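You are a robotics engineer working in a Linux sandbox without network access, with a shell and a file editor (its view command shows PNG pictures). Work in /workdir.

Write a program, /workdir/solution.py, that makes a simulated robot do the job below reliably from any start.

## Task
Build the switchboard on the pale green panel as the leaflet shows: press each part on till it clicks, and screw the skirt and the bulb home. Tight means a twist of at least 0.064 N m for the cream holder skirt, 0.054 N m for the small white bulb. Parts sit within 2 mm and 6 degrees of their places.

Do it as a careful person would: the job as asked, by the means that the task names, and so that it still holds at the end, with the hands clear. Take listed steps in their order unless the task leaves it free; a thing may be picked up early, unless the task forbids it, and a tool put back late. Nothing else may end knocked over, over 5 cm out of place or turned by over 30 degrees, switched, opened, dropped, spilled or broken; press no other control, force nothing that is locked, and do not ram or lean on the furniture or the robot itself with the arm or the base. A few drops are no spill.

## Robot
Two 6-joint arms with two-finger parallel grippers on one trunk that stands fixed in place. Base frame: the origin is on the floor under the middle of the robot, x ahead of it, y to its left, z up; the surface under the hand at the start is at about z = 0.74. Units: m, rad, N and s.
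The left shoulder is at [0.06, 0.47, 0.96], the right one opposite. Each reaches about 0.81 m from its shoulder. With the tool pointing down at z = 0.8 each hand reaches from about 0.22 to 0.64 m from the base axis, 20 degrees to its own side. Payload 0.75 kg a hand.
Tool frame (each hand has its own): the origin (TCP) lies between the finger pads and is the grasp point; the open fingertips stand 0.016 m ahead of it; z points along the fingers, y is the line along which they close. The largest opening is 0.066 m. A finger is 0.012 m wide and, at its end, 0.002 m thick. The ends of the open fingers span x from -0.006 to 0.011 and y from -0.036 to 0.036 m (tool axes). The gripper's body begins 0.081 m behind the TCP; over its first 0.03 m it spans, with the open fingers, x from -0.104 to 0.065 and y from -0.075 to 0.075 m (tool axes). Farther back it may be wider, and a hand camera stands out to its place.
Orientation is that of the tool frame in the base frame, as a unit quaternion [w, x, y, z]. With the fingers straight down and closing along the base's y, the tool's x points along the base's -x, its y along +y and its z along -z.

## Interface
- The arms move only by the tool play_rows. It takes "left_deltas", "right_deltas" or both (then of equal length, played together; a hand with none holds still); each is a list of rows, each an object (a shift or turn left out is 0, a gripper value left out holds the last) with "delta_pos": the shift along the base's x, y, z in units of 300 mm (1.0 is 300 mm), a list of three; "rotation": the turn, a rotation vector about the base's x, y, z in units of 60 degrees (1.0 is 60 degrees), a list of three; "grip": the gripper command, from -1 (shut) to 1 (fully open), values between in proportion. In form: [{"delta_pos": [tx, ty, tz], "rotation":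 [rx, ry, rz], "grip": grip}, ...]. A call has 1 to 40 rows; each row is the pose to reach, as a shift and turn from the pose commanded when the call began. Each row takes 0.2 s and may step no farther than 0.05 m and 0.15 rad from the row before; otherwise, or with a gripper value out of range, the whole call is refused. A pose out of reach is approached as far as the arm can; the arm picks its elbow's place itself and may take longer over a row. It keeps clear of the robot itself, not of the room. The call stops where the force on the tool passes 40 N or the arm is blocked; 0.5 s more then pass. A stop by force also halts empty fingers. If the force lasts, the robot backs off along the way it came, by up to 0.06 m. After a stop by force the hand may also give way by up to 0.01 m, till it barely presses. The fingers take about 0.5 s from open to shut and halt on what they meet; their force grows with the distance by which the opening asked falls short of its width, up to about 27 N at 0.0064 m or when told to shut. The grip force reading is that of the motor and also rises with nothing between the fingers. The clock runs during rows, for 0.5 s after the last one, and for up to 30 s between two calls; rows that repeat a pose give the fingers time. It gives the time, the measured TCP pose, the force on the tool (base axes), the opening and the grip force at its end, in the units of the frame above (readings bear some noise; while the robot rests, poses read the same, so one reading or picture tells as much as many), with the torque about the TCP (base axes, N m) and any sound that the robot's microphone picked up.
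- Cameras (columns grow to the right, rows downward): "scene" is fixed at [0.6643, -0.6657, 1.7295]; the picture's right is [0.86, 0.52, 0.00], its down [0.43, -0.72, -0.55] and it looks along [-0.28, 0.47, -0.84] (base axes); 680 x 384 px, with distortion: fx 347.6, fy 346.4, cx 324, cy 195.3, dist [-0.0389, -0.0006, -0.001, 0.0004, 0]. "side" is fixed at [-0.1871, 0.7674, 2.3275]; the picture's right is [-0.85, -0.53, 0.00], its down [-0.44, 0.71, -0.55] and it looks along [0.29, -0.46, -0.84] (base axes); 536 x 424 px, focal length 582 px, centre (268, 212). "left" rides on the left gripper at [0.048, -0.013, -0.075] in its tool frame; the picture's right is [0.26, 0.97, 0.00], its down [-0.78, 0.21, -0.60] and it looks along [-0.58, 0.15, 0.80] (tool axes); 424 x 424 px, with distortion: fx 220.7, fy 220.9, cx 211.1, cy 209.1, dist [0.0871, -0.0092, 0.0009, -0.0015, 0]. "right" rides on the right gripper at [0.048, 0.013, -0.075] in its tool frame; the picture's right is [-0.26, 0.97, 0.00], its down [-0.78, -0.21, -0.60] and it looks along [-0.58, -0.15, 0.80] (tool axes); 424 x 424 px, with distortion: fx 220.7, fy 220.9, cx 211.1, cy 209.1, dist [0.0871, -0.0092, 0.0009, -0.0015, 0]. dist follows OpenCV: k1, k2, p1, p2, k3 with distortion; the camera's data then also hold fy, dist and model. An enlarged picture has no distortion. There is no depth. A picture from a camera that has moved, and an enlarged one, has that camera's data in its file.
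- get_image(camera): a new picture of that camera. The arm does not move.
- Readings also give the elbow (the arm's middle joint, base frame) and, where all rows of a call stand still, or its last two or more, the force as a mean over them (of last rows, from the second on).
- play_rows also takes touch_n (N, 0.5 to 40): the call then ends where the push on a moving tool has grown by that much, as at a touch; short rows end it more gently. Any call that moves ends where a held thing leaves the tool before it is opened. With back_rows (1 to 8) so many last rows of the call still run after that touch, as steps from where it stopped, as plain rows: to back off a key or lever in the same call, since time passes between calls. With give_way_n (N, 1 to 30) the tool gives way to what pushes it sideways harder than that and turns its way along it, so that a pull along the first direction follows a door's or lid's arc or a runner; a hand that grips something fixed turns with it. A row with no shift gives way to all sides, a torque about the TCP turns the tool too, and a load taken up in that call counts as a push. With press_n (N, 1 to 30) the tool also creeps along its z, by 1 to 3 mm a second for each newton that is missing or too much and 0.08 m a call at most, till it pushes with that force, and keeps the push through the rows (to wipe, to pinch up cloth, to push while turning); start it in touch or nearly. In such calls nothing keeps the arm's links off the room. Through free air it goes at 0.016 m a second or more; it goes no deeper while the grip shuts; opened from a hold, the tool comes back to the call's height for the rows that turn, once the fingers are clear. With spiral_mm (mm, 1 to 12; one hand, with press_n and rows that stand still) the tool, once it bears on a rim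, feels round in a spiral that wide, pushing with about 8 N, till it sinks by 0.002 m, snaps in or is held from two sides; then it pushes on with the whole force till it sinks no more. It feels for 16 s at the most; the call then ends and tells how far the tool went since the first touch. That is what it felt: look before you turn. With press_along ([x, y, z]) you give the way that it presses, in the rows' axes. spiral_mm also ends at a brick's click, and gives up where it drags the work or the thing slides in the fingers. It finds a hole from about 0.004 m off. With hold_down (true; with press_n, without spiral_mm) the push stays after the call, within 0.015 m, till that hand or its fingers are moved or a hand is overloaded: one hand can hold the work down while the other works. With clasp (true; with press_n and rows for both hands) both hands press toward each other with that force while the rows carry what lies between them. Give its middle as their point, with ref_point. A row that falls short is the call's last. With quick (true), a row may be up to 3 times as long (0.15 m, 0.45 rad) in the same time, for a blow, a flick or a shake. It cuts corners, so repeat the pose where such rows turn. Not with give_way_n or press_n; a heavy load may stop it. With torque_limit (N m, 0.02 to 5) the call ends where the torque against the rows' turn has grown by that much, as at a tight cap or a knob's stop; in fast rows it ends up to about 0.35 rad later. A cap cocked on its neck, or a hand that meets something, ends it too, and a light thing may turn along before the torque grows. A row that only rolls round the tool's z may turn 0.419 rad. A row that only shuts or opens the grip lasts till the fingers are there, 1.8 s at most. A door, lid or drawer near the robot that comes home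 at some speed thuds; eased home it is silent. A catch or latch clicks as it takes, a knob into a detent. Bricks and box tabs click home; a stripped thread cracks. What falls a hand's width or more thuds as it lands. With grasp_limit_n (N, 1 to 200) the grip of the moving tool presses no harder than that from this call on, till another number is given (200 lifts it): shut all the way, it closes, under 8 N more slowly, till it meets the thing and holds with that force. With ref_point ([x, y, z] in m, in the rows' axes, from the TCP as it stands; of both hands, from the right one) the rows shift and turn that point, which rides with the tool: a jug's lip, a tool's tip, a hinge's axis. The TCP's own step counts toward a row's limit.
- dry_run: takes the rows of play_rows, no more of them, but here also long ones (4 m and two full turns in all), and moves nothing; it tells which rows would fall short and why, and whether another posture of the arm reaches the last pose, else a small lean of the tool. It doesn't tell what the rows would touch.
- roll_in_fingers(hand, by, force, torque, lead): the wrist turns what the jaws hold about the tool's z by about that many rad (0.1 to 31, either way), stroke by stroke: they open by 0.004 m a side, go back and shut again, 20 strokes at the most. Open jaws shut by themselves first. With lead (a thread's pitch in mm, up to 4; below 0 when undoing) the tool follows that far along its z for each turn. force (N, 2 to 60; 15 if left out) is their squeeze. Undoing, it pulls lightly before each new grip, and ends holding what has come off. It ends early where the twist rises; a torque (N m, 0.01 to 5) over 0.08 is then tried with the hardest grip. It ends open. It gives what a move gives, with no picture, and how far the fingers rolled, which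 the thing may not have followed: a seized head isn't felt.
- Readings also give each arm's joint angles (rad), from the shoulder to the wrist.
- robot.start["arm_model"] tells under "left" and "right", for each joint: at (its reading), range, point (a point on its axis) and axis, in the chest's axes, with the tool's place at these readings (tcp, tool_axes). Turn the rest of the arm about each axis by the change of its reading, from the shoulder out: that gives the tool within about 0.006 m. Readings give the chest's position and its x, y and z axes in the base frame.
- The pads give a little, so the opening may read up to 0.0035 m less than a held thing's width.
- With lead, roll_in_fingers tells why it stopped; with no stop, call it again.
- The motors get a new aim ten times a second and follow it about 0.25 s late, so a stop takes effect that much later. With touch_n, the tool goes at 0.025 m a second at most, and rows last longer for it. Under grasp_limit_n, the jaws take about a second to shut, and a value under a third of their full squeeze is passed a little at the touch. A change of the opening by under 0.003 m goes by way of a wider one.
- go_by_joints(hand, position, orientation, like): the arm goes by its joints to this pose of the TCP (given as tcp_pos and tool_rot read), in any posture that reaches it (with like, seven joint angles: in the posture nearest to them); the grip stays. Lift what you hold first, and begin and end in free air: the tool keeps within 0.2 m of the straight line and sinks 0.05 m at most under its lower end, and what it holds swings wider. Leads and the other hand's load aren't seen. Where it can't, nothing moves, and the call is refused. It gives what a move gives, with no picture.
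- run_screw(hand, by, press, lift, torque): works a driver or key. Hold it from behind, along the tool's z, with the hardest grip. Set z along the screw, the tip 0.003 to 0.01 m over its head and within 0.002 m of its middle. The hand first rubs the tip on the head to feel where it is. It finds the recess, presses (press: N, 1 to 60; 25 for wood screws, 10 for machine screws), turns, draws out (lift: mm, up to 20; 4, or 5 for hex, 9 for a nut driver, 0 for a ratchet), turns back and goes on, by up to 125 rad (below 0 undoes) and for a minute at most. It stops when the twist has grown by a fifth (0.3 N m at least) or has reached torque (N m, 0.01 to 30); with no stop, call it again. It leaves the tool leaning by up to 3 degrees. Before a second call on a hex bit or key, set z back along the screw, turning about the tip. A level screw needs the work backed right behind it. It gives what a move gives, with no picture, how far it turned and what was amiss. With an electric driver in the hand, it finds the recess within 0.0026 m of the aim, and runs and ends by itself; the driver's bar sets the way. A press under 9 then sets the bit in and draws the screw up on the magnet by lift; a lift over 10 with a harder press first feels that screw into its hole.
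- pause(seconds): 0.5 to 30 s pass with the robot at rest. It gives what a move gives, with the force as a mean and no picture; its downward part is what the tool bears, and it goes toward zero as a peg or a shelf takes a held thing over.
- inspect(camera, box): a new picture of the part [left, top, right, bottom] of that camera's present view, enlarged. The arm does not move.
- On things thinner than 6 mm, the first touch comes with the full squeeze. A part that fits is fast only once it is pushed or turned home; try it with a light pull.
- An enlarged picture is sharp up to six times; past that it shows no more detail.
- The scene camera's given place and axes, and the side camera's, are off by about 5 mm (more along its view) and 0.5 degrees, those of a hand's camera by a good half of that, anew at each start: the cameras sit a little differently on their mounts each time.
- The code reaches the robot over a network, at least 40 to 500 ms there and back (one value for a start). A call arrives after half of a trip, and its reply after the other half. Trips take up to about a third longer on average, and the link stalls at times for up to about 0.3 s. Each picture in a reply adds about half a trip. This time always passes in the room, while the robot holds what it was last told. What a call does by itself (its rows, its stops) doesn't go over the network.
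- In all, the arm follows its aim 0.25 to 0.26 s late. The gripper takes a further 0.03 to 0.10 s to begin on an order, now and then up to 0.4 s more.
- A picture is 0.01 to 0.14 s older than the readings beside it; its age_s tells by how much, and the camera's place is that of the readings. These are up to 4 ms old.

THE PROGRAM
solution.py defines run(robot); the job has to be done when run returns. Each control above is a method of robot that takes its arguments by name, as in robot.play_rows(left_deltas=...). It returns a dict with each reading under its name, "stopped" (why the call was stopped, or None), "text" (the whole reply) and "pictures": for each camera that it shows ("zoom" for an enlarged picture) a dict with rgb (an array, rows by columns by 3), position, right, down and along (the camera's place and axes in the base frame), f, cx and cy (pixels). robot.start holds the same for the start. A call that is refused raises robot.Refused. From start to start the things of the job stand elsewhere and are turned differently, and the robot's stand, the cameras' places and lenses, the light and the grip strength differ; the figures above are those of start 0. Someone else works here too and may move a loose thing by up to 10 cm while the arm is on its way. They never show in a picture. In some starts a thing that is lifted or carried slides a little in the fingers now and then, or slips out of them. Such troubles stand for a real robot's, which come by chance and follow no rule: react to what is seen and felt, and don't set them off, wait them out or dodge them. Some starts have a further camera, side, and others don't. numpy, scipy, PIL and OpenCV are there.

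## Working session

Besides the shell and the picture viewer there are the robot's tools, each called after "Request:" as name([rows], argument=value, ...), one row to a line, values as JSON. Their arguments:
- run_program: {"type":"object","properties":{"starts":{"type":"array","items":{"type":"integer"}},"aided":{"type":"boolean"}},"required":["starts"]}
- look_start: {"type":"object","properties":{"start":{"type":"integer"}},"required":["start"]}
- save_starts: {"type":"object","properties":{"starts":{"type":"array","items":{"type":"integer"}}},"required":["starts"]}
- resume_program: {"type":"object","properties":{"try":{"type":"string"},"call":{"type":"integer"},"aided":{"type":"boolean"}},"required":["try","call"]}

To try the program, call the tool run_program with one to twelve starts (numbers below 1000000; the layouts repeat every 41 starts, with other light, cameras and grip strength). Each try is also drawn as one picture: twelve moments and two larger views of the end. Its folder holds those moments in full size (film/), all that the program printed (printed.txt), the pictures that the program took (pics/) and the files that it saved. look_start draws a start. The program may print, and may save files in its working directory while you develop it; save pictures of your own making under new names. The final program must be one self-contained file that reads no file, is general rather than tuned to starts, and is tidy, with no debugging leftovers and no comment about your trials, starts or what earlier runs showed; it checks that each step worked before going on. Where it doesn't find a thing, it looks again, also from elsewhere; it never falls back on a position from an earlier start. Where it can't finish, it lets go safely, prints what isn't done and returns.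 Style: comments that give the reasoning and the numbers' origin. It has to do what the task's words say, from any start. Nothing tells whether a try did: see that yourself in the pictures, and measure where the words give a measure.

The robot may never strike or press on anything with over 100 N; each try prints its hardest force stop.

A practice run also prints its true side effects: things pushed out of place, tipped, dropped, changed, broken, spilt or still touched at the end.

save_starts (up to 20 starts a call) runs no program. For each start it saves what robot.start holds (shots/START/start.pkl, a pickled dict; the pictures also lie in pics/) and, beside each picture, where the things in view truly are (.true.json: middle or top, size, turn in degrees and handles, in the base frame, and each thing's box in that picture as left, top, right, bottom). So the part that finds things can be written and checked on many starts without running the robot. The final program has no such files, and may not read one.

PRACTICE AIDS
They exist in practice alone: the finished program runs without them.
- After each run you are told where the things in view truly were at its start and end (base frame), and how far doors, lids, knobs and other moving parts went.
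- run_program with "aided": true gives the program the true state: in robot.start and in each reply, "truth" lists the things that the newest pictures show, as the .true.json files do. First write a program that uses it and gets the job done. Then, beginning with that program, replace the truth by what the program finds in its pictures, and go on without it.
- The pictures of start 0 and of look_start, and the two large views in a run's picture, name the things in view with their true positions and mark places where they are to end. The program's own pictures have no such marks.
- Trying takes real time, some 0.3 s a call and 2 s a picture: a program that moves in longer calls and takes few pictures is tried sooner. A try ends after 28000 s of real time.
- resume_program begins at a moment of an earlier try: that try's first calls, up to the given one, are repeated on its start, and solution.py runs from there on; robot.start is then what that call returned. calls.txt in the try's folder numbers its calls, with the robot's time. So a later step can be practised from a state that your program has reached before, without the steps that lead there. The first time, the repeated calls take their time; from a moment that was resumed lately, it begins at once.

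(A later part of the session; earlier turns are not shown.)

```bash
cd /workdir && cat src/e_room.py src/g_plan.py
```

```text
# ---------------------------------------------------------------------------------------------
# Clearances
# ---------------------------------------------------------------------------------------------

def box_points(low, high, spacing):
    """Points on the faces of a box."""
    axes = [np.linspace(a, b, int(np.ceil((b - a) / spacing)) + 1) for a, b in zip(low, high)]
    points = np.stack(np.meshgrid(*axes, indexing="ij"), -1).reshape(-1, 3)
    return points[((points == low) | (points == high)).any(1)]


def finger_points():
    points = []
    for z in (16, 13, 10, 7, 4, 0, -4, -8, -13, -18, -24, -30, -37, -45, -53, -64):
        left, right, inner, outer = finger_section(z)
        for x in np.linspace(left, right, 3 if z > -10 else 5):
            points += [(x, inner, z), (x, outer, z)]
    return np.array(points) * MM


FINGER = finger_points()
# Rail, motor, the camera housings on either side, and the wrist (tool frame, mm).
HAND_BODY = np.vstack([box_points(low, high, 16) for low, high in (
    ((-22, -75, -100), (22, 75, -77)), ((-39, -25, -135), (29, 25, -85)),
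    ((-105, -23, -135), (-58, 23, -91)), ((36, -25, -94), (61, 25, -70)),
    ((-40, -40, -200), (40, 40, -168)))]) * MM


def fingers_at(opening):
    one = FINGER + [0, opening / 2, 0]
    return np.vstack([one, one * [1, -1, 1]])


def hand_at(opening):
    return np.vstack([fingers_at(opening), HAND_BODY])


def clearance(poses, points, solids, enough=0.03):
    """For each pose, the least distance of the points that it carries from the solids."""
    poses = np.asarray(poses).reshape(-1, 4, 4)
    least = np.full(len(poses), float(enough))
    if not len(poses):
        return least
    # Points are taken in small bunches, and only bunches near a solid are looked at closely.
    _, bunch = np.unique(np.floor(points / 0.045), axis=0, return_inverse=True)
    members = [points[bunch.ravel() == k] for k in range(bunch.max() + 1)]
    middles = np.array([m.mean(0) for m in members])
    radii = np.array([np.linalg.norm(m - c, axis=1).max() for m, c in zip(members, middles)])
    placed = carry(poses, middles)
    for solid in solids:
        near = solid.distance(placed) - radii < least[:, None]
        for k in np.flatnonzero(near.any(0)):
            which = np.flatnonzero(near[:, k])
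            closest = solid.distance(carry(poses[which], members[k])).min(1)
            least[which] = np.minimum(least[which], closest)
    return least


def aimed_poses(arm, target, distances, rng, count=2500, widest=55 * DEG):
    """Joint angles from which the hand's camera sees the target just beyond the fingertips.

    Also gives the tool poses and the lines of sight.
    """
    azimuth, slant = rng.uniform(-np.pi, np.pi, count), widest * rng.uniform(0, 1, count)
    sight_turn = spin(2, azimuth) @ spin(1, -slant) @ spin(2, rng.uniform(-np.pi, np.pi, count))
    # This line of sight, 12 degrees from the fingers' own direction, is free of them.
    rotation = sight_turn @ DOWNWARD @ spin(1, 12 * DEG)
    sight = -sight_turn[..., 2]
    eye = target - sight * rng.uniform(*distances, (count, 1))
    tools = frame(rotation, eye - rotation @ arm.mount[:3, 3])
    q = arm.joints_for(tools)
    good = (arm.room(q) > 0.02) & (np.abs(q[:, 3]) < 1.4)
    return q[good], tools[good], sight[good]


# What stands fixed round the panel: corners in its frame (mm), from pictures laid on that frame.
FIXTURES = {"table": ((-900, -1200, -200), (900, 1200, -23)),
            "board": ((-95, -524, -40), (195, 316, -14)),
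            "corner blocks": ((-72, -243, -30), (131, 36, -1)),
            "panel": ((-62, -233, -30), (121, 26, 0)),
            "rims": ((-55, -223, 0), (111, 15, 4.2)),
            "nest 1": ((16, 141, -20), (69, 167, -8)),
            "nest 2": ((16, 208, -20), (69, 234, -8)),
            "cup": ((123, -409, -20), (161, -371, 4.5))}
TABLE_CORNERS = np.array([(-172, -700), (420, 495)]) * MM
# The robot's stand and the arms' feet, grown by the room that the robot itself keeps from them.
STAND = [Solid(np.eye(4), (-0.4, -0.8, 0), (0.19, 0.8, 0.835)),
         Solid(np.eye(4), (-0.09, 0.32, 0), (0.21, 0.62, 0.86), True),
         Solid(np.eye(4), (-0.09, -0.62, 0), (0.21, -0.32, 0.86), True)]
# The leaflet is an A3 sheet that leans back by 30 degrees behind the board, turned a little.
LEAFLET = Shape(sweep(["white", (0, 0, 0), (0.6, 210, 0), (0.6, 210, 297), (0, 0, 297)]))
# What it hides, with 3 mm to spare and with the prop behind it.
LEAFLET_BLOCK = loft([[(back, 214, z), (-3, 214, z), (-3, -214, z), (back, -214, z)]
                      for back, z in ((0, -4), (150, 85), (2, 301))]).reshape(-1, 4, 3)


def leaflet_pose(panel, yaw=0.0, aside=0.0):
    return panel @ frame(spin(2, yaw) @ spin(1, 30 * DEG), (0.247, aside - 0.1, -0.019))


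class Thing:
    """A part that has been seen."""

    def __init__(self, name, kind, pose, quality=1.0):
        self.name, self.kind, self.pose, self.quality = name, kind, pose, quality
        self.examined = self.seated = self.clicked = False

    @property
    def middle(self):
        return carry(self.pose, self.kind.shape.middle[None])[0]

    @property
    def corners(self):
        return carry(self.pose, self.kind.shape.corners)


class Room:
    """All that is known to stand on the table."""

    def __init__(self, panel):
        self.panel, self.things = panel, []
        # Until it has been measured, the leaflet may be this much nearer or farther to a side.
        self.leaflet, self.leaflet_doubt = leaflet_pose(panel), np.array([25, 45, 0]) * MM
        # Until the parts have been found, the room up to the top of a standing bulb is taboo.
        self.unseen = [Solid(np.eye(4), (0, -1, 0), (1, 1, BOARD_Z + 85 * MM))]

    def fixtures(self):
        return {name: Solid(self.panel, np.array(low) * MM, np.array(high) * MM, name == "cup")
                for name, (low, high) in FIXTURES.items()}

    def loose(self):
        return [thing for thing in self.things if not thing.seated]

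    def move_panel(self, motion, point, share=1.0):
        """Shift the panel and what sits on it, on the level, by a share of a motion seen at a point."""
        rotation = spin(2, share * turn_vector(motion[:3, :3])[2])
        shift = share * (carry(motion, point[None])[0] - point) * [1, 1, 0]
        level = frame(rotation, point + shift - rotation @ point)
        for thing in self.things:
            if thing.seated:
                thing.pose = level @ thing.pose
        self.panel = level @ self.panel

    def solids(self, arm, without=None):
        """What this arm has to keep clear of, the other arm's parking place included."""
        ys = sorted(-arm.side * np.array([0.4, 0.8]))
        return (list(self.fixtures().values()) + STAND + self.unseen
                + [Solid(np.eye(4), (-0.1, ys[0], 0.93), (0.44, ys[1], 1.5)),
                   Solid(self.leaflet, (-0.001, -0.212, -0.01) - self.leaflet_doubt,
                         (0.1, 0.212, 0.3) + self.leaflet_doubt)]
                + [s for t in self.things if t is not without for s in t.kind.solids(t.pose)])

    def floor(self, points):
        """The height of what bears a part above each of the points."""
        local = (points - self.panel[:3, 3]) @ self.panel[:3, :3] / MM
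        heights = np.full(points.shape[:-1], -np.inf)
        for name, (low, high) in FIXTURES.items():
            over = ((local[..., :2] > low[:2]) & (local[..., :2] < high[:2])).all(-1)
            if name in ("table", "board", "panel"):
                heights = np.where(over, np.maximum(heights, high[2]), heights)
        return self.panel[2, 3] + heights * MM

    def screens(self, without=None):
        """The faces of the leaflet and of the seated parts, which hide what is behind them."""
        return np.vstack([carry_faces(self.leaflet, LEAFLET_BLOCK)]
                         + [carry_faces(t.pose, t.kind.shape.faces) for t in self.things
                            if t.seated and t is not without])
# ---------------------------------------------------------------------------------------------
# Planning grasps
# ---------------------------------------------------------------------------------------------

# The middle of the patch on which the fingertips bear (tool frame).
PINCH = np.array([2.5, 0, 11]) * MM
# How much wider than the part the fingers stand to take it, and to let it go in its seat.
TAKING_GAP, LEAVING_GAP = 11 * MM, 5 * MM
# What setting a part down and taking it again costs, in the units of rate_poses.
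REGRASP = 7.0


class Grasps:
    """Ways to hold a kind of part: tool poses in its frame, with their widths and costs.

    The part's own symmetry gives the rest of them, such as those with the hand turned round.
    """

    def __init__(self, kind):
        rows = [(pose, width, cost + 3 * rank) for rank, band in enumerate(kind.bands)
                for pose, width, cost in self.on_band(kind, *band)]
        self.poses, self.widths, self.costs = map(np.array, zip(*rows))
        keep = self.widths + TAKING_GAP <= FULL_OPENING
        for width in np.unique(self.widths):
            which = self.widths == width
            own = clearance(self.poses[which], hand_at(width + 4 * MM), kind.solids(np.eye(4)))
            keep[which] &= own > 0.8 * MM
        self.poses, self.widths, self.costs = self.poses[keep], self.widths[keep], self.costs[keep]

    @staticmethod
    def on_band(kind, half_x, half_y, low, high):
        heights = np.linspace(low + 4.5 * MM, high - 2 * MM, 3 if high - low > 10 * MM else 2)
        faces = [(0, half_y, half_x), (np.pi / 2, half_x, half_y)][:2 if len(kind.turns) == 2 else 1]
        for (azimuth, half, length), lean, z in itertools.product(faces, np.arange(-180, 180, 7.5), heights):
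            rotation = spin(2, azimuth) @ spin(1, lean * DEG) @ DOWNWARD
            for aside in (0,) if kind.shape.rounded else (0, -0.45 * length, 0.45 * length):
                point = spin(2, azimuth) @ [aside, 0, z]
                # A deep grip across the narrow side, over the middle, is the steadiest.
                cost = (z - heights[0]) / (12 * MM) + 2.5 * (aside != 0) + 0.8 * (half > length)
                yield frame(rotation, point - rotation @ PINCH), 2 * half, cost


def way_out(tools):
    """The direction nearest to straight up along which open fingers leave what is between them."""
    closing = tools[..., :3, 1]
    return unit(UP - closing * closing[..., 2:])


def rate_poses(arm, tools, openings, solids):
    """What working at each of the tool poses costs; infinite where the arm or hand can't be."""
    costs = np.full(len(tools), np.inf)
    # Beyond 60 degrees of lean the hand meets the table, and so it does rolled by 40 degrees.
    ids = np.flatnonzero((tools[:, 2, 2] < -0.47) & (np.abs(tools[:, 2, 1]) < 0.64))
    q = arm.joints_for(tools[ids])
    room = np.minimum(arm.room(q), arm.room(arm.joints_for(shifted(tools[ids], 0.03 * UP))) + 0.02)
    fits = (room > 0.02) & (np.abs(q[:, 3]) < 1.9)
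    ids, q, room = ids[fits], q[fits], room[fits]
    # Near a straight elbow or wrist the arm is less exact and reads more friction.
    costs[ids] = (3 * (1 + tools[ids, 2, 2]) + 12 * tools[ids, 2, 1] ** 2 + 0.4 * q[:, 3] ** 2
                  + 8 * np.maximum(0.15 - room, 0) + 6 * np.maximum(0.55 - q[:, 4], 0)
                  + 4 * np.maximum(1.0 - q[:, 2], 0))
    body = clearance(tools[ids], HAND_BODY, solids, 16 * MM)
    costs[ids] += np.where(body > 4 * MM, 3 * (1 - body / (16 * MM)) ** 2, np.inf)
    ids = ids[np.isfinite(costs[ids])]
    for opening in np.unique(openings[ids]):
        which = ids[openings[ids] == opening]
        tips = clearance(tools[which], fingers_at(opening), solids, 5 * MM)
        costs[which] += np.where(tips > 0.8 * MM, 4 * (1 - tips / (5 * MM)) ** 2, np.inf)
    return costs


def rate_places(arm, kind, places, grasps, openings, solids):
    """For each place of a part and each grasp: the least cost, and which of its turns has it."""
    costs = []
    for some in np.array_split(places, len(places) // 16 + 1):
        tools = (some[:, None] @ kind.turns)[:, :, None] @ grasps
        spread = np.broadcast_to(openings, tools.shape[:3]).ravel()
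        costs.append(rate_poses(arm, tools.reshape(-1, 4, 4), spread, solids).reshape(tools.shape[:3]))
    costs = np.concatenate(costs)
    return costs.min(1), costs.argmin(1)


def levelled(thing):
    """A round part's pose, turned about its own axis so that its x is level."""
    if not thing.kind.shape.rounded:
        return thing.pose
    return thing.pose @ frame(spin(2, np.arctan2(-thing.pose[2, 0], thing.pose[2, 1])))


def free_spots(arms, room, thing, rng):
    """Bare, flat places (x, y) to set the thing down on: some for both arms, some for each."""
    radius = thing.kind.shape.radius
    # This range of the panel's frame keeps off the table's edge and off the cables.
    local = rng.uniform((-0.162 + radius, -0.52, 0), (0.2, 0.33, 0), (1500, 3))
    spots = carry(room.panel, local)
    spots[:, 2] = room.floor(spots)
    rim = room.floor(spots[:, None] + (radius + 4 * MM) * spin(2, np.arange(8) * np.pi / 4)[:, 0])
    solids = [s for name, s in room.fixtures().items() if name not in ("table", "board")]
    solids += [s for t in room.things if t is not thing for s in t.kind.solids(t.pose)]
    free = np.min([solid.distance(spots + 6 * MM * UP) for solid in solids], 0) - radius
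    good = (np.ptp(rim, axis=1) < 1 * MM) & (free > 10 * MM) & (spots[:, 2] < room.panel[2, 3] - 5 * MM)
    spots, crowding = spots[good, :2], np.maximum(45 * MM - free[good], 0)
    # At 0.43 m from its shoulder a hand can lean to all sides.
    astray = np.abs([np.linalg.norm(spots - arm.shoulder[:2], axis=1) - 0.43 for arm in arms])
    chosen, taken = [], np.zeros(len(spots))
    for awkward in [astray.max(0)] * 4 + list(astray) * 2:
        chosen.append(spots[(awkward + 3 * crowding + taken).argmin()])
        taken += np.linalg.norm(spots - chosen[-1], axis=1) < 60 * MM
    return np.array(chosen)


class Planner:
    """The cheapest way of one thing to its seat, if need be by way of places on the table.

    Setting it down and taking it again hands it to the other arm, turns it, or, with the hand
    leaning first one way and then the other, stands it up.
    """

    def __init__(self, arms, room, thing, seat, rng):
        self.arms, self.room, self.thing, self.seat, self.rng = arms, room, thing, seat, rng
        self.kind, self.grasps = thing.kind, Grasps(thing.kind)
        self.solids = {arm: room.solids(arm, thing) for arm in arms}
        self.places, self.to_go = seat[None][:0], np.zeros(0)

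    def rate(self, arm, places, grasps, openings):
        return rate_places(arm, self.kind, places, grasps, openings, self.solids[arm])

    def add_places(self):
        """Lay out the places on the table, and the cost from each of them to the seat."""
        kind, grasps = self.kind, self.grasps
        yaws = np.arange(0, 360 / len(kind.turns), 15) * DEG
        rotations = list(spin(2, yaws))
        if self.thing.pose[2, 2] < 0.8:
            rotations += list(spin(2, np.arange(0, 360, 30) * DEG) @ kind.rests[1])
        spots = free_spots(self.arms, self.room, self.thing, self.rng)
        self.places = resting(kind.shape, np.tile(rotations, (len(spots), 1, 1)),
                              np.repeat(spots, len(rotations), 0), self.room)
        there = np.hstack([self.rate(arm, self.places, grasps.poses, grasps.widths + TAKING_GAP)[0]
                           + grasps.costs / 2 for arm in self.arms])
        holding = np.hstack([self.rate(arm, self.seat[None], grasps.poses, grasps.widths + LEAVING_GAP)[0][0]
                             + grasps.costs / 2 for arm in self.arms])
        for _ in range(5):
            self.to_go = REGRASP + (there + holding).min(1)
            holding = np.minimum(holding, (there + self.to_go[:, None]).min(0))
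        self.holding = dict(zip(self.arms, np.split(holding, len(self.arms))))

    def taking(self):
        """The arm, the thing's pose to count from, and the grasp with its width."""
        grasps, pose = self.grasps, levelled(self.thing)
        takes = {arm: self.rate(arm, pose[None], grasps.poses, grasps.widths + TAKING_GAP)
                 for arm in self.arms}
        if not len(self.places):
            self.holding = {arm: self.rate(arm, self.seat[None], grasps.poses, grasps.widths + LEAVING_GAP)[0][0]
                            + grasps.costs / 2 for arm in self.arms}
        totals = np.array([takes[arm][0][0] + grasps.costs / 2 + self.holding[arm] for arm in self.arms])
        if totals.min() > REGRASP + 2 and not len(self.places):
            self.add_places()
            return self.taking()
        if not np.isfinite(totals.min()):
            raise Trouble(f"no grasp takes the {self.thing.name} to its seat")
        which, k = np.unravel_index(totals.argmin(), totals.shape)
        arm = self.arms[which]
        log('  plan', arm.name, 'total %.1f take %.1f' % (totals.min(), takes[arm][0][0, k]), 'pinch', carry(grasps.poses[k], PINCH[None])[0] * 1e3, 'lean in part %.0f' % (angle_between(grasps.poses[k, :3, 2], -UP) / DEG), np.sign(grasps.poses[k, 2, 0]), 'w %.0f' % (grasps.widths[k] * 1e3))  #DEV
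        return arm, pose @ self.kind.turns[takes[arm][1][0, k]], grasps.poses[k], grasps.widths[k]

    def placing(self, hold, seat, seat_too):
        """Where the thing goes next as it is really held, and whether that is its seat."""
        arm, grasp, width = hold.arm, hold.grasp, hold.width
        cost, turned = self.rate(arm, seat[None], grasp[None], np.array([width + LEAVING_GAP]))
        direct = cost[0, 0] if seat_too else np.inf
        if direct > REGRASP + 2 and not len(self.places):
            self.add_places()
        if len(self.places):
            costs, turns = self.rate(arm, self.places, grasp[None], np.array([width + TAKING_GAP]))
            k = (costs[:, 0] + np.minimum(self.to_go, 99)).argmin()
            log('  place: direct %.1f via %.1f + %.1f' % (direct, costs[k, 0], self.to_go[k]), self.places[k, :3, 3], 'up %.1f' % self.places[k, 2, 2])  #DEV
            if costs[k, 0] + min(self.to_go[k], 99) < direct:
                return self.places[k] @ self.kind.turns[turns[k, 0]], False
        if not np.isfinite(direct):
            raise Trouble(f"no place for the {self.thing.name} as it is held")
        return seat @ self.kind.turns[turned[0, 0]], True


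def find_way(arm, goal, points, solids):
    """Joint angles, a row apart, that take the points (tool frame) clear of the solids to the goal.

    The lowest way wins, so that a part that slips has not far to fall. If none leaves 15 mm,
    or as much as its two ends do, the widest is taken.
    """
    start, best = arm.q, (-np.inf, None)
    need = min(15 * MM, 0.85 * clearance(arm.pose_at(np.array([start, goal])), points, solids).min())
    heights = (0, 0.025, 0.05, 0.09, 0.14, 0.22)
    for first, last, fold in sorted(itertools.product(heights, heights, (0, 0.35, 0.7)),
                                    key=lambda way: way[0] + way[1] + 0.3 * way[2]):
        corners = np.array([start, arm.raised(start, first), arm.raised(goal, last), goal])
        # Folding the elbow draws the hand in, away from the leaflet.
        middle = corners[1:3].mean(0) + fold * np.array([0, -0.6, 1, 0, -0.4, 0])
        corners = np.insert(corners, 2, np.clip(middle, JOINT_LOW, JOINT_HIGH) if fold else middle, 0)
        fine = np.vstack([np.linspace(a, b, int(np.abs(b - a).max() / 0.035) + 2)
                          for a, b in zip(corners, corners[1:])])
        least = clearance(arm.pose_at(fine[::4]), points, solids, 0.02).min()
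        if least > best[0]:
            least = clearance(arm.pose_at(fine), points, solids, 0.02).min()
            best = max(best, (least, corners), key=lambda entry: entry[0])
        if best[0] >= need:
            break
    least, corners = best
    if least < min(need, 3 * MM):
        raise Trouble("no free way for the hand")
    return [q for a, b in zip(corners, corners[1:]) if (a != b).any() for q in arm.joint_line(a, b)] or [goal]
```

```bash
cd /workdir && cat src/h_work.py src/i_sight.py
```

```text
# ---------------------------------------------------------------------------------------------
# Getting about and looking
# ---------------------------------------------------------------------------------------------

# The leaflet's steps. Each has its part and seat, and in mm: how high the part sits above the
# panel, over what depth it slides in, and how far above home its catch or thread begins to bear.
Step = collections.namedtuple("Step", "part seat height depth bearing")
STEPS = [Step(part, seat, *np.array(lengths) * MM) for part, seat, *lengths in (
    ("breaker", "breaker", 0, 4, 2.5), ("white base", "white base", 0, 4, 2.5),
    ("brown base", "brown base", 0, 4, 2.5), ("white carrier", "white base", 8, 11, 7.5),
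    ("brown carrier", "brown base", 8, 11, 7.5), ("switch", "switch 1", 0, 4, 2.5),
    ("switch", "switch 2", 0, 4, 2.5), ("switch", "switch 3", 0, 4, 2.5),
    ("bush", "bush 1", 0, 4, 2.5), ("bush", "bush 2", 0, 4, 2.5),
    ("regulator", "regulator", 0, 4, 2.5), ("lamp body", "lamp body", 0, 4, 2.5),
    ("knob", "regulator", 24, 10, 5.5), ("lens", "lamp body", 17, 8, 4),
    ("holder", "holder", 0, 4, 2.5), ("outlet base", "outlet base", 0, 4, 2.5),
    ("skirt", "holder", 16, 22, 4.5), ("cover", "outlet base", 13, 7, 4.5),
    ("bulb", "holder", 19, 19, 8.5))]


def square(middle, half_x, half_y):
    return middle + np.array([(a * half_x, b * half_y, 0) for a in (-1, 1) for b in (-1, 1)])


class Eyes:
    """Moves the hands through free air and keeps the picture of the room up to date."""

    def __init__(self, robot):
        self.robot, self.arms = robot, [Arm(robot, name) for name in ("right", "left")]
        self.kinds, self.rng = part_kinds(), np.random.default_rng(0)
        self.wanted = [step.part for step in STEPS]
        self.active, self.doubts = None, []
        # The panel stands about here; this only tells the first look where to go.
        self.room = Room(frame(position=(0.41, 0.08, PANEL_Z)))

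    # ----- getting about

    def parked(self, arm):
        return arm.joints_for(frame(spin(2, 0.3 * arm.side) @ DOWNWARD, (0.3, 0.55 * arm.side, 1.0)))

    def travel(self, arm, goal, opening=None, hold=None, rest=1):
        """Take the arm, and what it holds, to joint angles, with the other arm parked."""
        if self.active not in (arm, None):
            self.travel(self.active, self.parked(self.active), rest=0)
        self.active = arm
        points = hand_at(max(arm.width, opening or 0))
        if hold:
            points = np.vstack([points, hold.spots[::2]])
        solids = self.room.solids(arm, hold and hold.thing)
        arm.follow(find_way(arm, goal, points, solids), rest, opening)

    def nearest_arm(self, point):
        """The arm whose shoulder is nearer, with 8 cm allowed for the one that is at work."""
        return min(self.arms, key=lambda arm: np.linalg.norm(arm.shoulder - point) - 0.08 * (arm is self.active))

    def view_of(self, arm, target, half, distances, sight=-UP):
        """Look at a square round the target, as nearly along the line of sight as the room allows."""
        q, tools, sights = aimed_poses(arm, target, distances, self.rng, 4000, 70 * DEG)
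        order = np.argsort(angle_between(sights, sight) + 0.12 * np.abs(q - arm.q).sum(1))[:200]
        order = order[clearance(tools[order], hand_at(FULL_OPENING), self.room.solids(arm)) > 25 * MM]
        if not len(order):
            return None
        self.travel(arm, q[order[0]], FULL_OPENING)
        return arm.look(target + half * np.r_[np.eye(3), -np.eye(3)], 1.0)

    # ----- calibrating

    def find_panel(self):
        for y in (0, -0.12, 0.12, -0.06, 0.06, -0.2, 0.2):
            target = np.array([0.44, y, PANEL_Z])
            view = self.view_of(self.nearest_arm(target), target, 0.19, (0.3, 0.36))
            match = view and match_dots(view)
            if match:
                return frame(position=(view.on_level(match[1], PANEL_Z) - DOTS[match[0]]).mean(0))
        raise Trouble("the panel is not to be seen")

    def sight_panel(self, arm, count=12):
        """Look at the panel's dots from postures that differ as much as they can."""
        middle = carry(self.room.panel, DOTS).mean(0)
        q, tools, _ = aimed_poses(arm, middle, (0.21, 0.36), self.rng, 6000)
        # The arm is not calibrated yet and may be 3 cm from where it is thought to be.
        q = q[clearance(tools, HAND_BODY, self.room.solids(arm), 0.04) > 0.035]
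        q = q[clearance(arm.pose_at(q), fingers_at(FULL_OPENING), self.room.solids(arm), 0.04) > 0.035]
        chosen = [0]
        while len(chosen) < count:
            apart = np.linalg.norm((q[:, None] - q[chosen]) * [3, 3, 2, 1.5, 1.5, 0.5], axis=2)
            chosen.append(apart.min(1).argmax())
        for posture in sorted(q[chosen], key=lambda posture: posture[5] * -np.sign(arm.q[5])):
            self.travel(arm, posture, rest=2)
            view = arm.look(square(middle, 0.085, 0.125), 1.0)
            match = match_dots(view)
            if match:
                yield (arm, view, *match)

    def calibrate(self):
        for arm in self.arms:
            arm.jump(self.parked(arm))
        self.room = Room(self.find_panel())
        sightings = []
        for arm in sorted(self.arms, key=lambda arm: arm is not self.active):
            own = list(self.sight_panel(arm))
            if len(own) < 8:
                own += self.sight_panel(arm)
            if len(own) < 6:
                raise Trouble(f"the {arm.name} hand sees too little of the panel")
            sightings += own
        panel, misfit = calibrate(sightings)
        log('cal', len(sightings), panel[:3, 3], turn_vector(panel[:3, :3]) / DEG, misfit * 1e3)  #DEV
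        if misfit > 1.5 * MM:
            raise Trouble("the arms could not be calibrated")
        self.room = Room(panel)

    # ----- finding parts

    def update(self, views, near=None, within=np.inf):
        """Replace the loose things near a point by those that the views show there."""
        room = self.room
        room.things = [t for t in room.things
                       if t.seated or near is not None and np.linalg.norm((t.middle - near)[:2]) > within]
        kinds = {name: self.kinds[name] for name in dict.fromkeys(self.wanted)}
        found = find_things(views, room, kinds, self.rng, near, within + 25 * MM)
        room.things += found
        show_found(self, views, found)  #DEV
        return found

    def survey(self):
        """Look over the whole table, row by row, on a lattice that differs each time."""
        lattice = [(x, y, 0) for k, y in enumerate(np.arange(-0.58, 0.4, 0.16))
                   for x in (-0.09, 0.07, 0.23)[::(-1) ** k]]
        targets = carry(self.room.panel, lattice + self.rng.uniform(-0.02, 0.02, 3) * [1, 1, 0])
        targets[:, 2], views = BOARD_Z, []
        for arm in sorted(self.arms, key=lambda arm: arm is not self.active):
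            own = targets[targets[:, 1] * arm.side > 0][::-arm.side]
            views += [self.view_of(arm, target, 0.13, (0.28, 0.33)) for target in own]
        views = [view for view in views if view]
        leaflet = find_leaflet(views, self.room.panel)
        if leaflet is not None:
            self.room.leaflet, self.room.leaflet_doubt = leaflet, np.zeros(3)
        self.update(views)
        self.room.unseen = []

    def look_round(self, point, half, distances, within):
        """Look at a place from above and from aside, and take over what lies there."""
        arm = self.nearest_arm(point)
        aslant = spin(2, self.rng.choice([-1, 1]) * 60 * DEG) @ unit((point - arm.shoulder) * [1, 1, 0])
        views = [self.view_of(arm, point, half, distances, sight) for sight in (-UP, 0.7 * aslant - UP)]
        views = [view for view in views if view]
        return self.update(views, point, within) if views else []

    def search_near(self, point):
        """A part that is moved, or that falls, stays within about 12 cm of where it was."""
        self.look_round(np.r_[point[:2], BOARD_Z], 0.16, (0.27, 0.33), 0.14)

    def examine(self, thing):
        """Look closely at a thing that has been seen from afar; search near by if it has gone."""
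        radius = thing.kind.shape.radius
        found = self.look_round(thing.middle, radius + 25 * MM, (0.14, 0.2), 12 * MM + radius / 2)
        for other in found:
            other.examined = np.linalg.norm(other.middle - thing.middle) < 25 * MM
        self.room.things = [t for t in self.room.things if not (t.examined and t.quality < 0.33)]
        if not any(other.examined for other in found) and thing.quality > 0.3:
            self.search_near(thing.middle)

    def locate(self, name, seat):
        """A loose part of this name, freshly examined."""
        family = next(colours for _, colours in FAMILIES if self.kinds[name].colour in colours)
        for thing in self.room.loose():
            thing.examined = False
        for _ in range(3):
            for _ in range(8):
                loose = self.room.loose()
                named = [t for t in loose if t.name == name]
                if any(t.examined for t in named):
                    return next(t for t in named if t.examined)
                # Failing the name, it may have been taken for another part of its colour.
                named = named or [t for t in loose if t.kind.colour in family and not t.examined and (
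                    t.quality < 0.45 or [u.name for u in loose].count(t.name) > self.wanted.count(t.name))]
                if not named:
                    break
                self.examine(min(named, key=lambda t: np.linalg.norm(t.middle - seat[:3, 3]) - t.quality))
            self.survey()
        raise Trouble(f"the {name} is not to be found")
# ---------------------------------------------------------------------------------------------
# Seeing from close by
# ---------------------------------------------------------------------------------------------

class Hold:
    """A thing in a hand. `grasp` is the tool's pose in the thing's frame."""

    def __init__(self, arm, thing, grasp, width):
        self.arm, self.thing, self.grasp, self.width = arm, thing, grasp, width
        self.share, self.failures = 0.0, 0

    @property
    def pose(self):
        return self.arm.pose @ inverse(self.grasp)

    @property
    def spots(self):
        """Points on the thing, in the tool frame."""
        return carry(inverse(self.grasp), self.thing.kind.shape.spots)

    @property
    def foot(self):
        """The middle of the thing's bottom, in the tool frame."""
        return inverse(self.grasp)[:3, 3]

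    def height(self, seat):
        return (self.pose - seat)[2, 3]

    @property
    def firm(self):
        # The pads give, so the opening reads up to 3.5 mm under the part's width.
        return self.arm.grip < 0 and self.width - 5 * MM < self.arm.width < self.width + 2.5 * MM


def rim(kind, at):
    """A seat's rim, which leaves its part 0.2 mm of play, and the dot in its middle."""
    half = kind.blocks[0, :1 if kind.shape.rounded else 2] / MM
    return [sweep(["green", (*half + 2.4, 0), (*half + 2.4, 4.2), (*half + 2.2, 4.2), (*half + 0.2, 2),
                   (*half + 0.2, 0)], at), plate("black", *at, 0, 4)]


def best_fit(shape, starts, view, doubt, screens, blurs):
    """The best of the fits from several starting poses, of which the first is the expected one."""
    view.doubt, fits = 0.05 * MM, []
    for start in starts:
        pose, share = fit(shape, start, [view], doubt, [screens], blurs, starts[0])
        fits.append((shifted(pose, view.shift), share))
    return max(fits, key=lambda entry: entry[1])


def around(pose, reach):
    """The pose, and four more that are shifted from it along the diagonals."""
    return shifted(pose, np.r_[[[0, 0, 0]], square(0, reach, reach)])


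class Sight(Eyes):
    """Measures parts and seats with the camera of the hand that works on them."""

    def see_lying(self, arm, thing, pose):
        """The pose of a thing under the hand, as this hand's camera has it from here."""
        shape = thing.kind.shape
        view = arm.look(carry(pose, shape.corners), 1.2 + 15 * MM / shape.radius)
        seen, share = best_fit(shape, around(pose, 3 * MM), view, lying_doubt(4, 1.5, 1.5, 4),
                               np.vstack([view.screens, self.room.screens()]), (2.5, 2, 1.5, 1, 0.7, 0.5, 0.35))
        show('lying', view, [(shape, seen)], 'share %.2f' % share, (seen - pose)[:3, 3] * 1e3)  #DEV
        if share < 0.3:
            raise Trouble(f"the {thing.name} is not where it was")
        return seen

    def see_held(self, hold, view=None):
        """Bring the grasp up to date from the hand's camera."""
        shape = hold.thing.kind.shape
        view = view or hold.arm.look(carry(hold.pose, shape.corners), 1.2 + 8 * MM / shape.radius)

        def search(moves, slide, swivel):
            # Between the fingers a part slides along their faces and swivels about their line.
            axes = np.kron(np.eye(2), view.tool[:3, :3])
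            spread = np.r_[np.array([slide, 1, slide]) * MM, np.array([2, swivel, 2]) * DEG]
            moves = np.array(list(moves), float)
            starts = (view.tool @ frame(spin(1, moves[:, 3] * DEG), PINCH + moves[:, :3] * MM)
                      @ frame(position=-PINCH) @ inverse(hold.grasp))
            return best_fit(shape, starts, view, axes @ np.diag(spread ** 2) @ axes.T, view.screens,
                            (2, 1.5, 1, 0.7, 0.5, 0.35, 0.25))

        seen, share = search([(0, 0, 0, 0), (0, 2, 0, 0), (0, -2, 0, 0), (3, 0, 0, 0), (-3, 0, 0, 0),
                              (0, 0, 3, 0), (0, 0, -3, 0)], 2.5, 6)
        if share < max(0.45, 0.8 * hold.share):
            far = search(itertools.product((0, -4, 4, -8, 8), (0,), (0, -4, 4, 8), (0, -14, 14, -28, 28)), 7, 20)
            log('    wide %.2f -> %.2f' % (share, far[1]))  #DEV
            if far[1] > share + 0.08:
                seen, share = far
        show('held', view, [(shape, seen)], 'share %.2f w %.1f' % (share, hold.arm.width * 1e3), change(inverse(hold.grasp), inverse(view.tool) @ seen, shape))  #DEV
        if share < 0.3:
            raise Trouble(f"the {hold.thing.name} is not in the fingers as it should be")
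        hold.grasp, hold.share = inverse(seen) @ view.tool, share

    def panel_shape(self, point, reach, without=None):
        """The rims, dots and seated parts round a point, in the panel's frame."""
        to_panel, sweeps = inverse(self.room.panel), []
        local = carry(to_panel, point[None])[0]
        for name, seat, height, *_ in STEPS:
            if height == 0 and np.linalg.norm(np.array(SEATS[seat]) * MM - local[:2]) < reach:
                sweeps += rim(self.kinds[name], SEATS[seat])
        for thing in self.room.things:
            place = (to_panel @ thing.pose)[:3, 3]
            if thing.seated and thing is not without and np.linalg.norm((place - local)[:2]) < reach:
                sweeps += [(faces + place, *rest) for faces, *rest in thing.kind.shape.sweeps]
        return Shape(*sweeps)

    def see_panel(self, view, point, thing, pose):
        """The motion from where the panel is thought to be to where this view has it.

        The thing at the given pose hides some of it.
        """
        panel, shape = self.room.panel, self.panel_shape(point, 85 * MM, thing)
        screens = np.vstack([view.screens, carry_faces(pose, thing.kind.shape.faces)])
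        seen, share = best_fit(shape, around(panel, 1.8 * MM), view, lying_doubt(3, 1.5, 0.7, 1), screens,
                               (2, 1.4, 1, 0.7, 0.5, 0.35))
        motion = seen @ inverse(panel)
        show('panel', view, [(shape, seen)], 'share %.2f' % share, (carry(motion, point[None])[0] - point) * 1e3, turn_vector(motion[:3, :3]) / DEG, screens=screens)  #DEV
        if share < 0.3:
            raise Trouble("the seat is not to be made out")
        return motion

    def see_both(self, hold, seat):
        """The grasp and the seat from one picture, so that the arm's own errors drop out."""
        shape, point = hold.thing.kind.shape, seat[:3, 3]
        rims = square(point, *[shape.radius + 15 * MM] * 2)
        view = hold.arm.look(np.vstack([carry(hold.pose, shape.corners), rims]), 1.1)
        self.see_held(hold, view)
        return self.see_panel(view, point, hold.thing, view.tool @ inverse(hold.grasp)) @ seat

    def see_seated(self, arm, thing, seat):
        """The seat as this hand has it from here, and the thing's pose counted from that."""
        shape, point = thing.kind.shape, seat[:3, 3]
        rims = square(np.r_[point[:2], PANEL_Z], *[shape.radius + 15 * MM] * 2)
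        view = arm.look(np.vstack([carry(thing.pose, shape.corners), rims]), 1.1)
        motion = self.see_panel(view, point, thing, thing.pose)
        starts = shifted(motion @ thing.pose, np.array([0, -3, 3, 6])[:, None] * MM * UP)
        screens = np.vstack([view.screens, carry_faces(motion, self.room.screens(thing))])
        seen, share = best_fit(shape, starts, view, lying_doubt(0.7, 4, 3, 2), screens, (2, 1.4, 1, 0.7, 0.5, 0.35))
        show('seated', view, [(shape, seen)], 'share %.2f' % share, (inverse(motion @ seat) @ seen)[:3, 3] * 1e3, turn_vector((inverse(motion @ seat) @ seen)[:3, :3]) / DEG, screens=screens)  #DEV
        if share < 0.25:
            raise Missing(f"the {thing.name} is not to be seen in its seat")
        return motion @ seat, inverse(motion @ seat) @ seen

    def find_panel_again(self):
        """Measure the whole panel anew, in case the board has been pushed."""
        panel, middle = self.room.panel, carry(self.room.panel, DOTS).mean(0)
        view = self.view_of(self.nearest_arm(middle), middle, 0.14, (0.26, 0.32))
        if view:
            shape = self.panel_shape(middle, 0.3)
            starts = np.r_[around(panel, 4 * MM), around(panel, 9 * MM)[1:]]
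            seen, share = best_fit(shape, starts, view, lying_doubt(10, 0.5, 0.1, 3), view.screens,
                                   (4, 3, 2, 1.4, 1, 0.7, 0.5))
            show('again', view, [(shape, seen)], 'share %.2f' % share, (seen - panel)[:3, 3] * 1e3)  #DEV
            if share > 0.35:
                self.room.move_panel(seen @ inverse(panel), middle)
```

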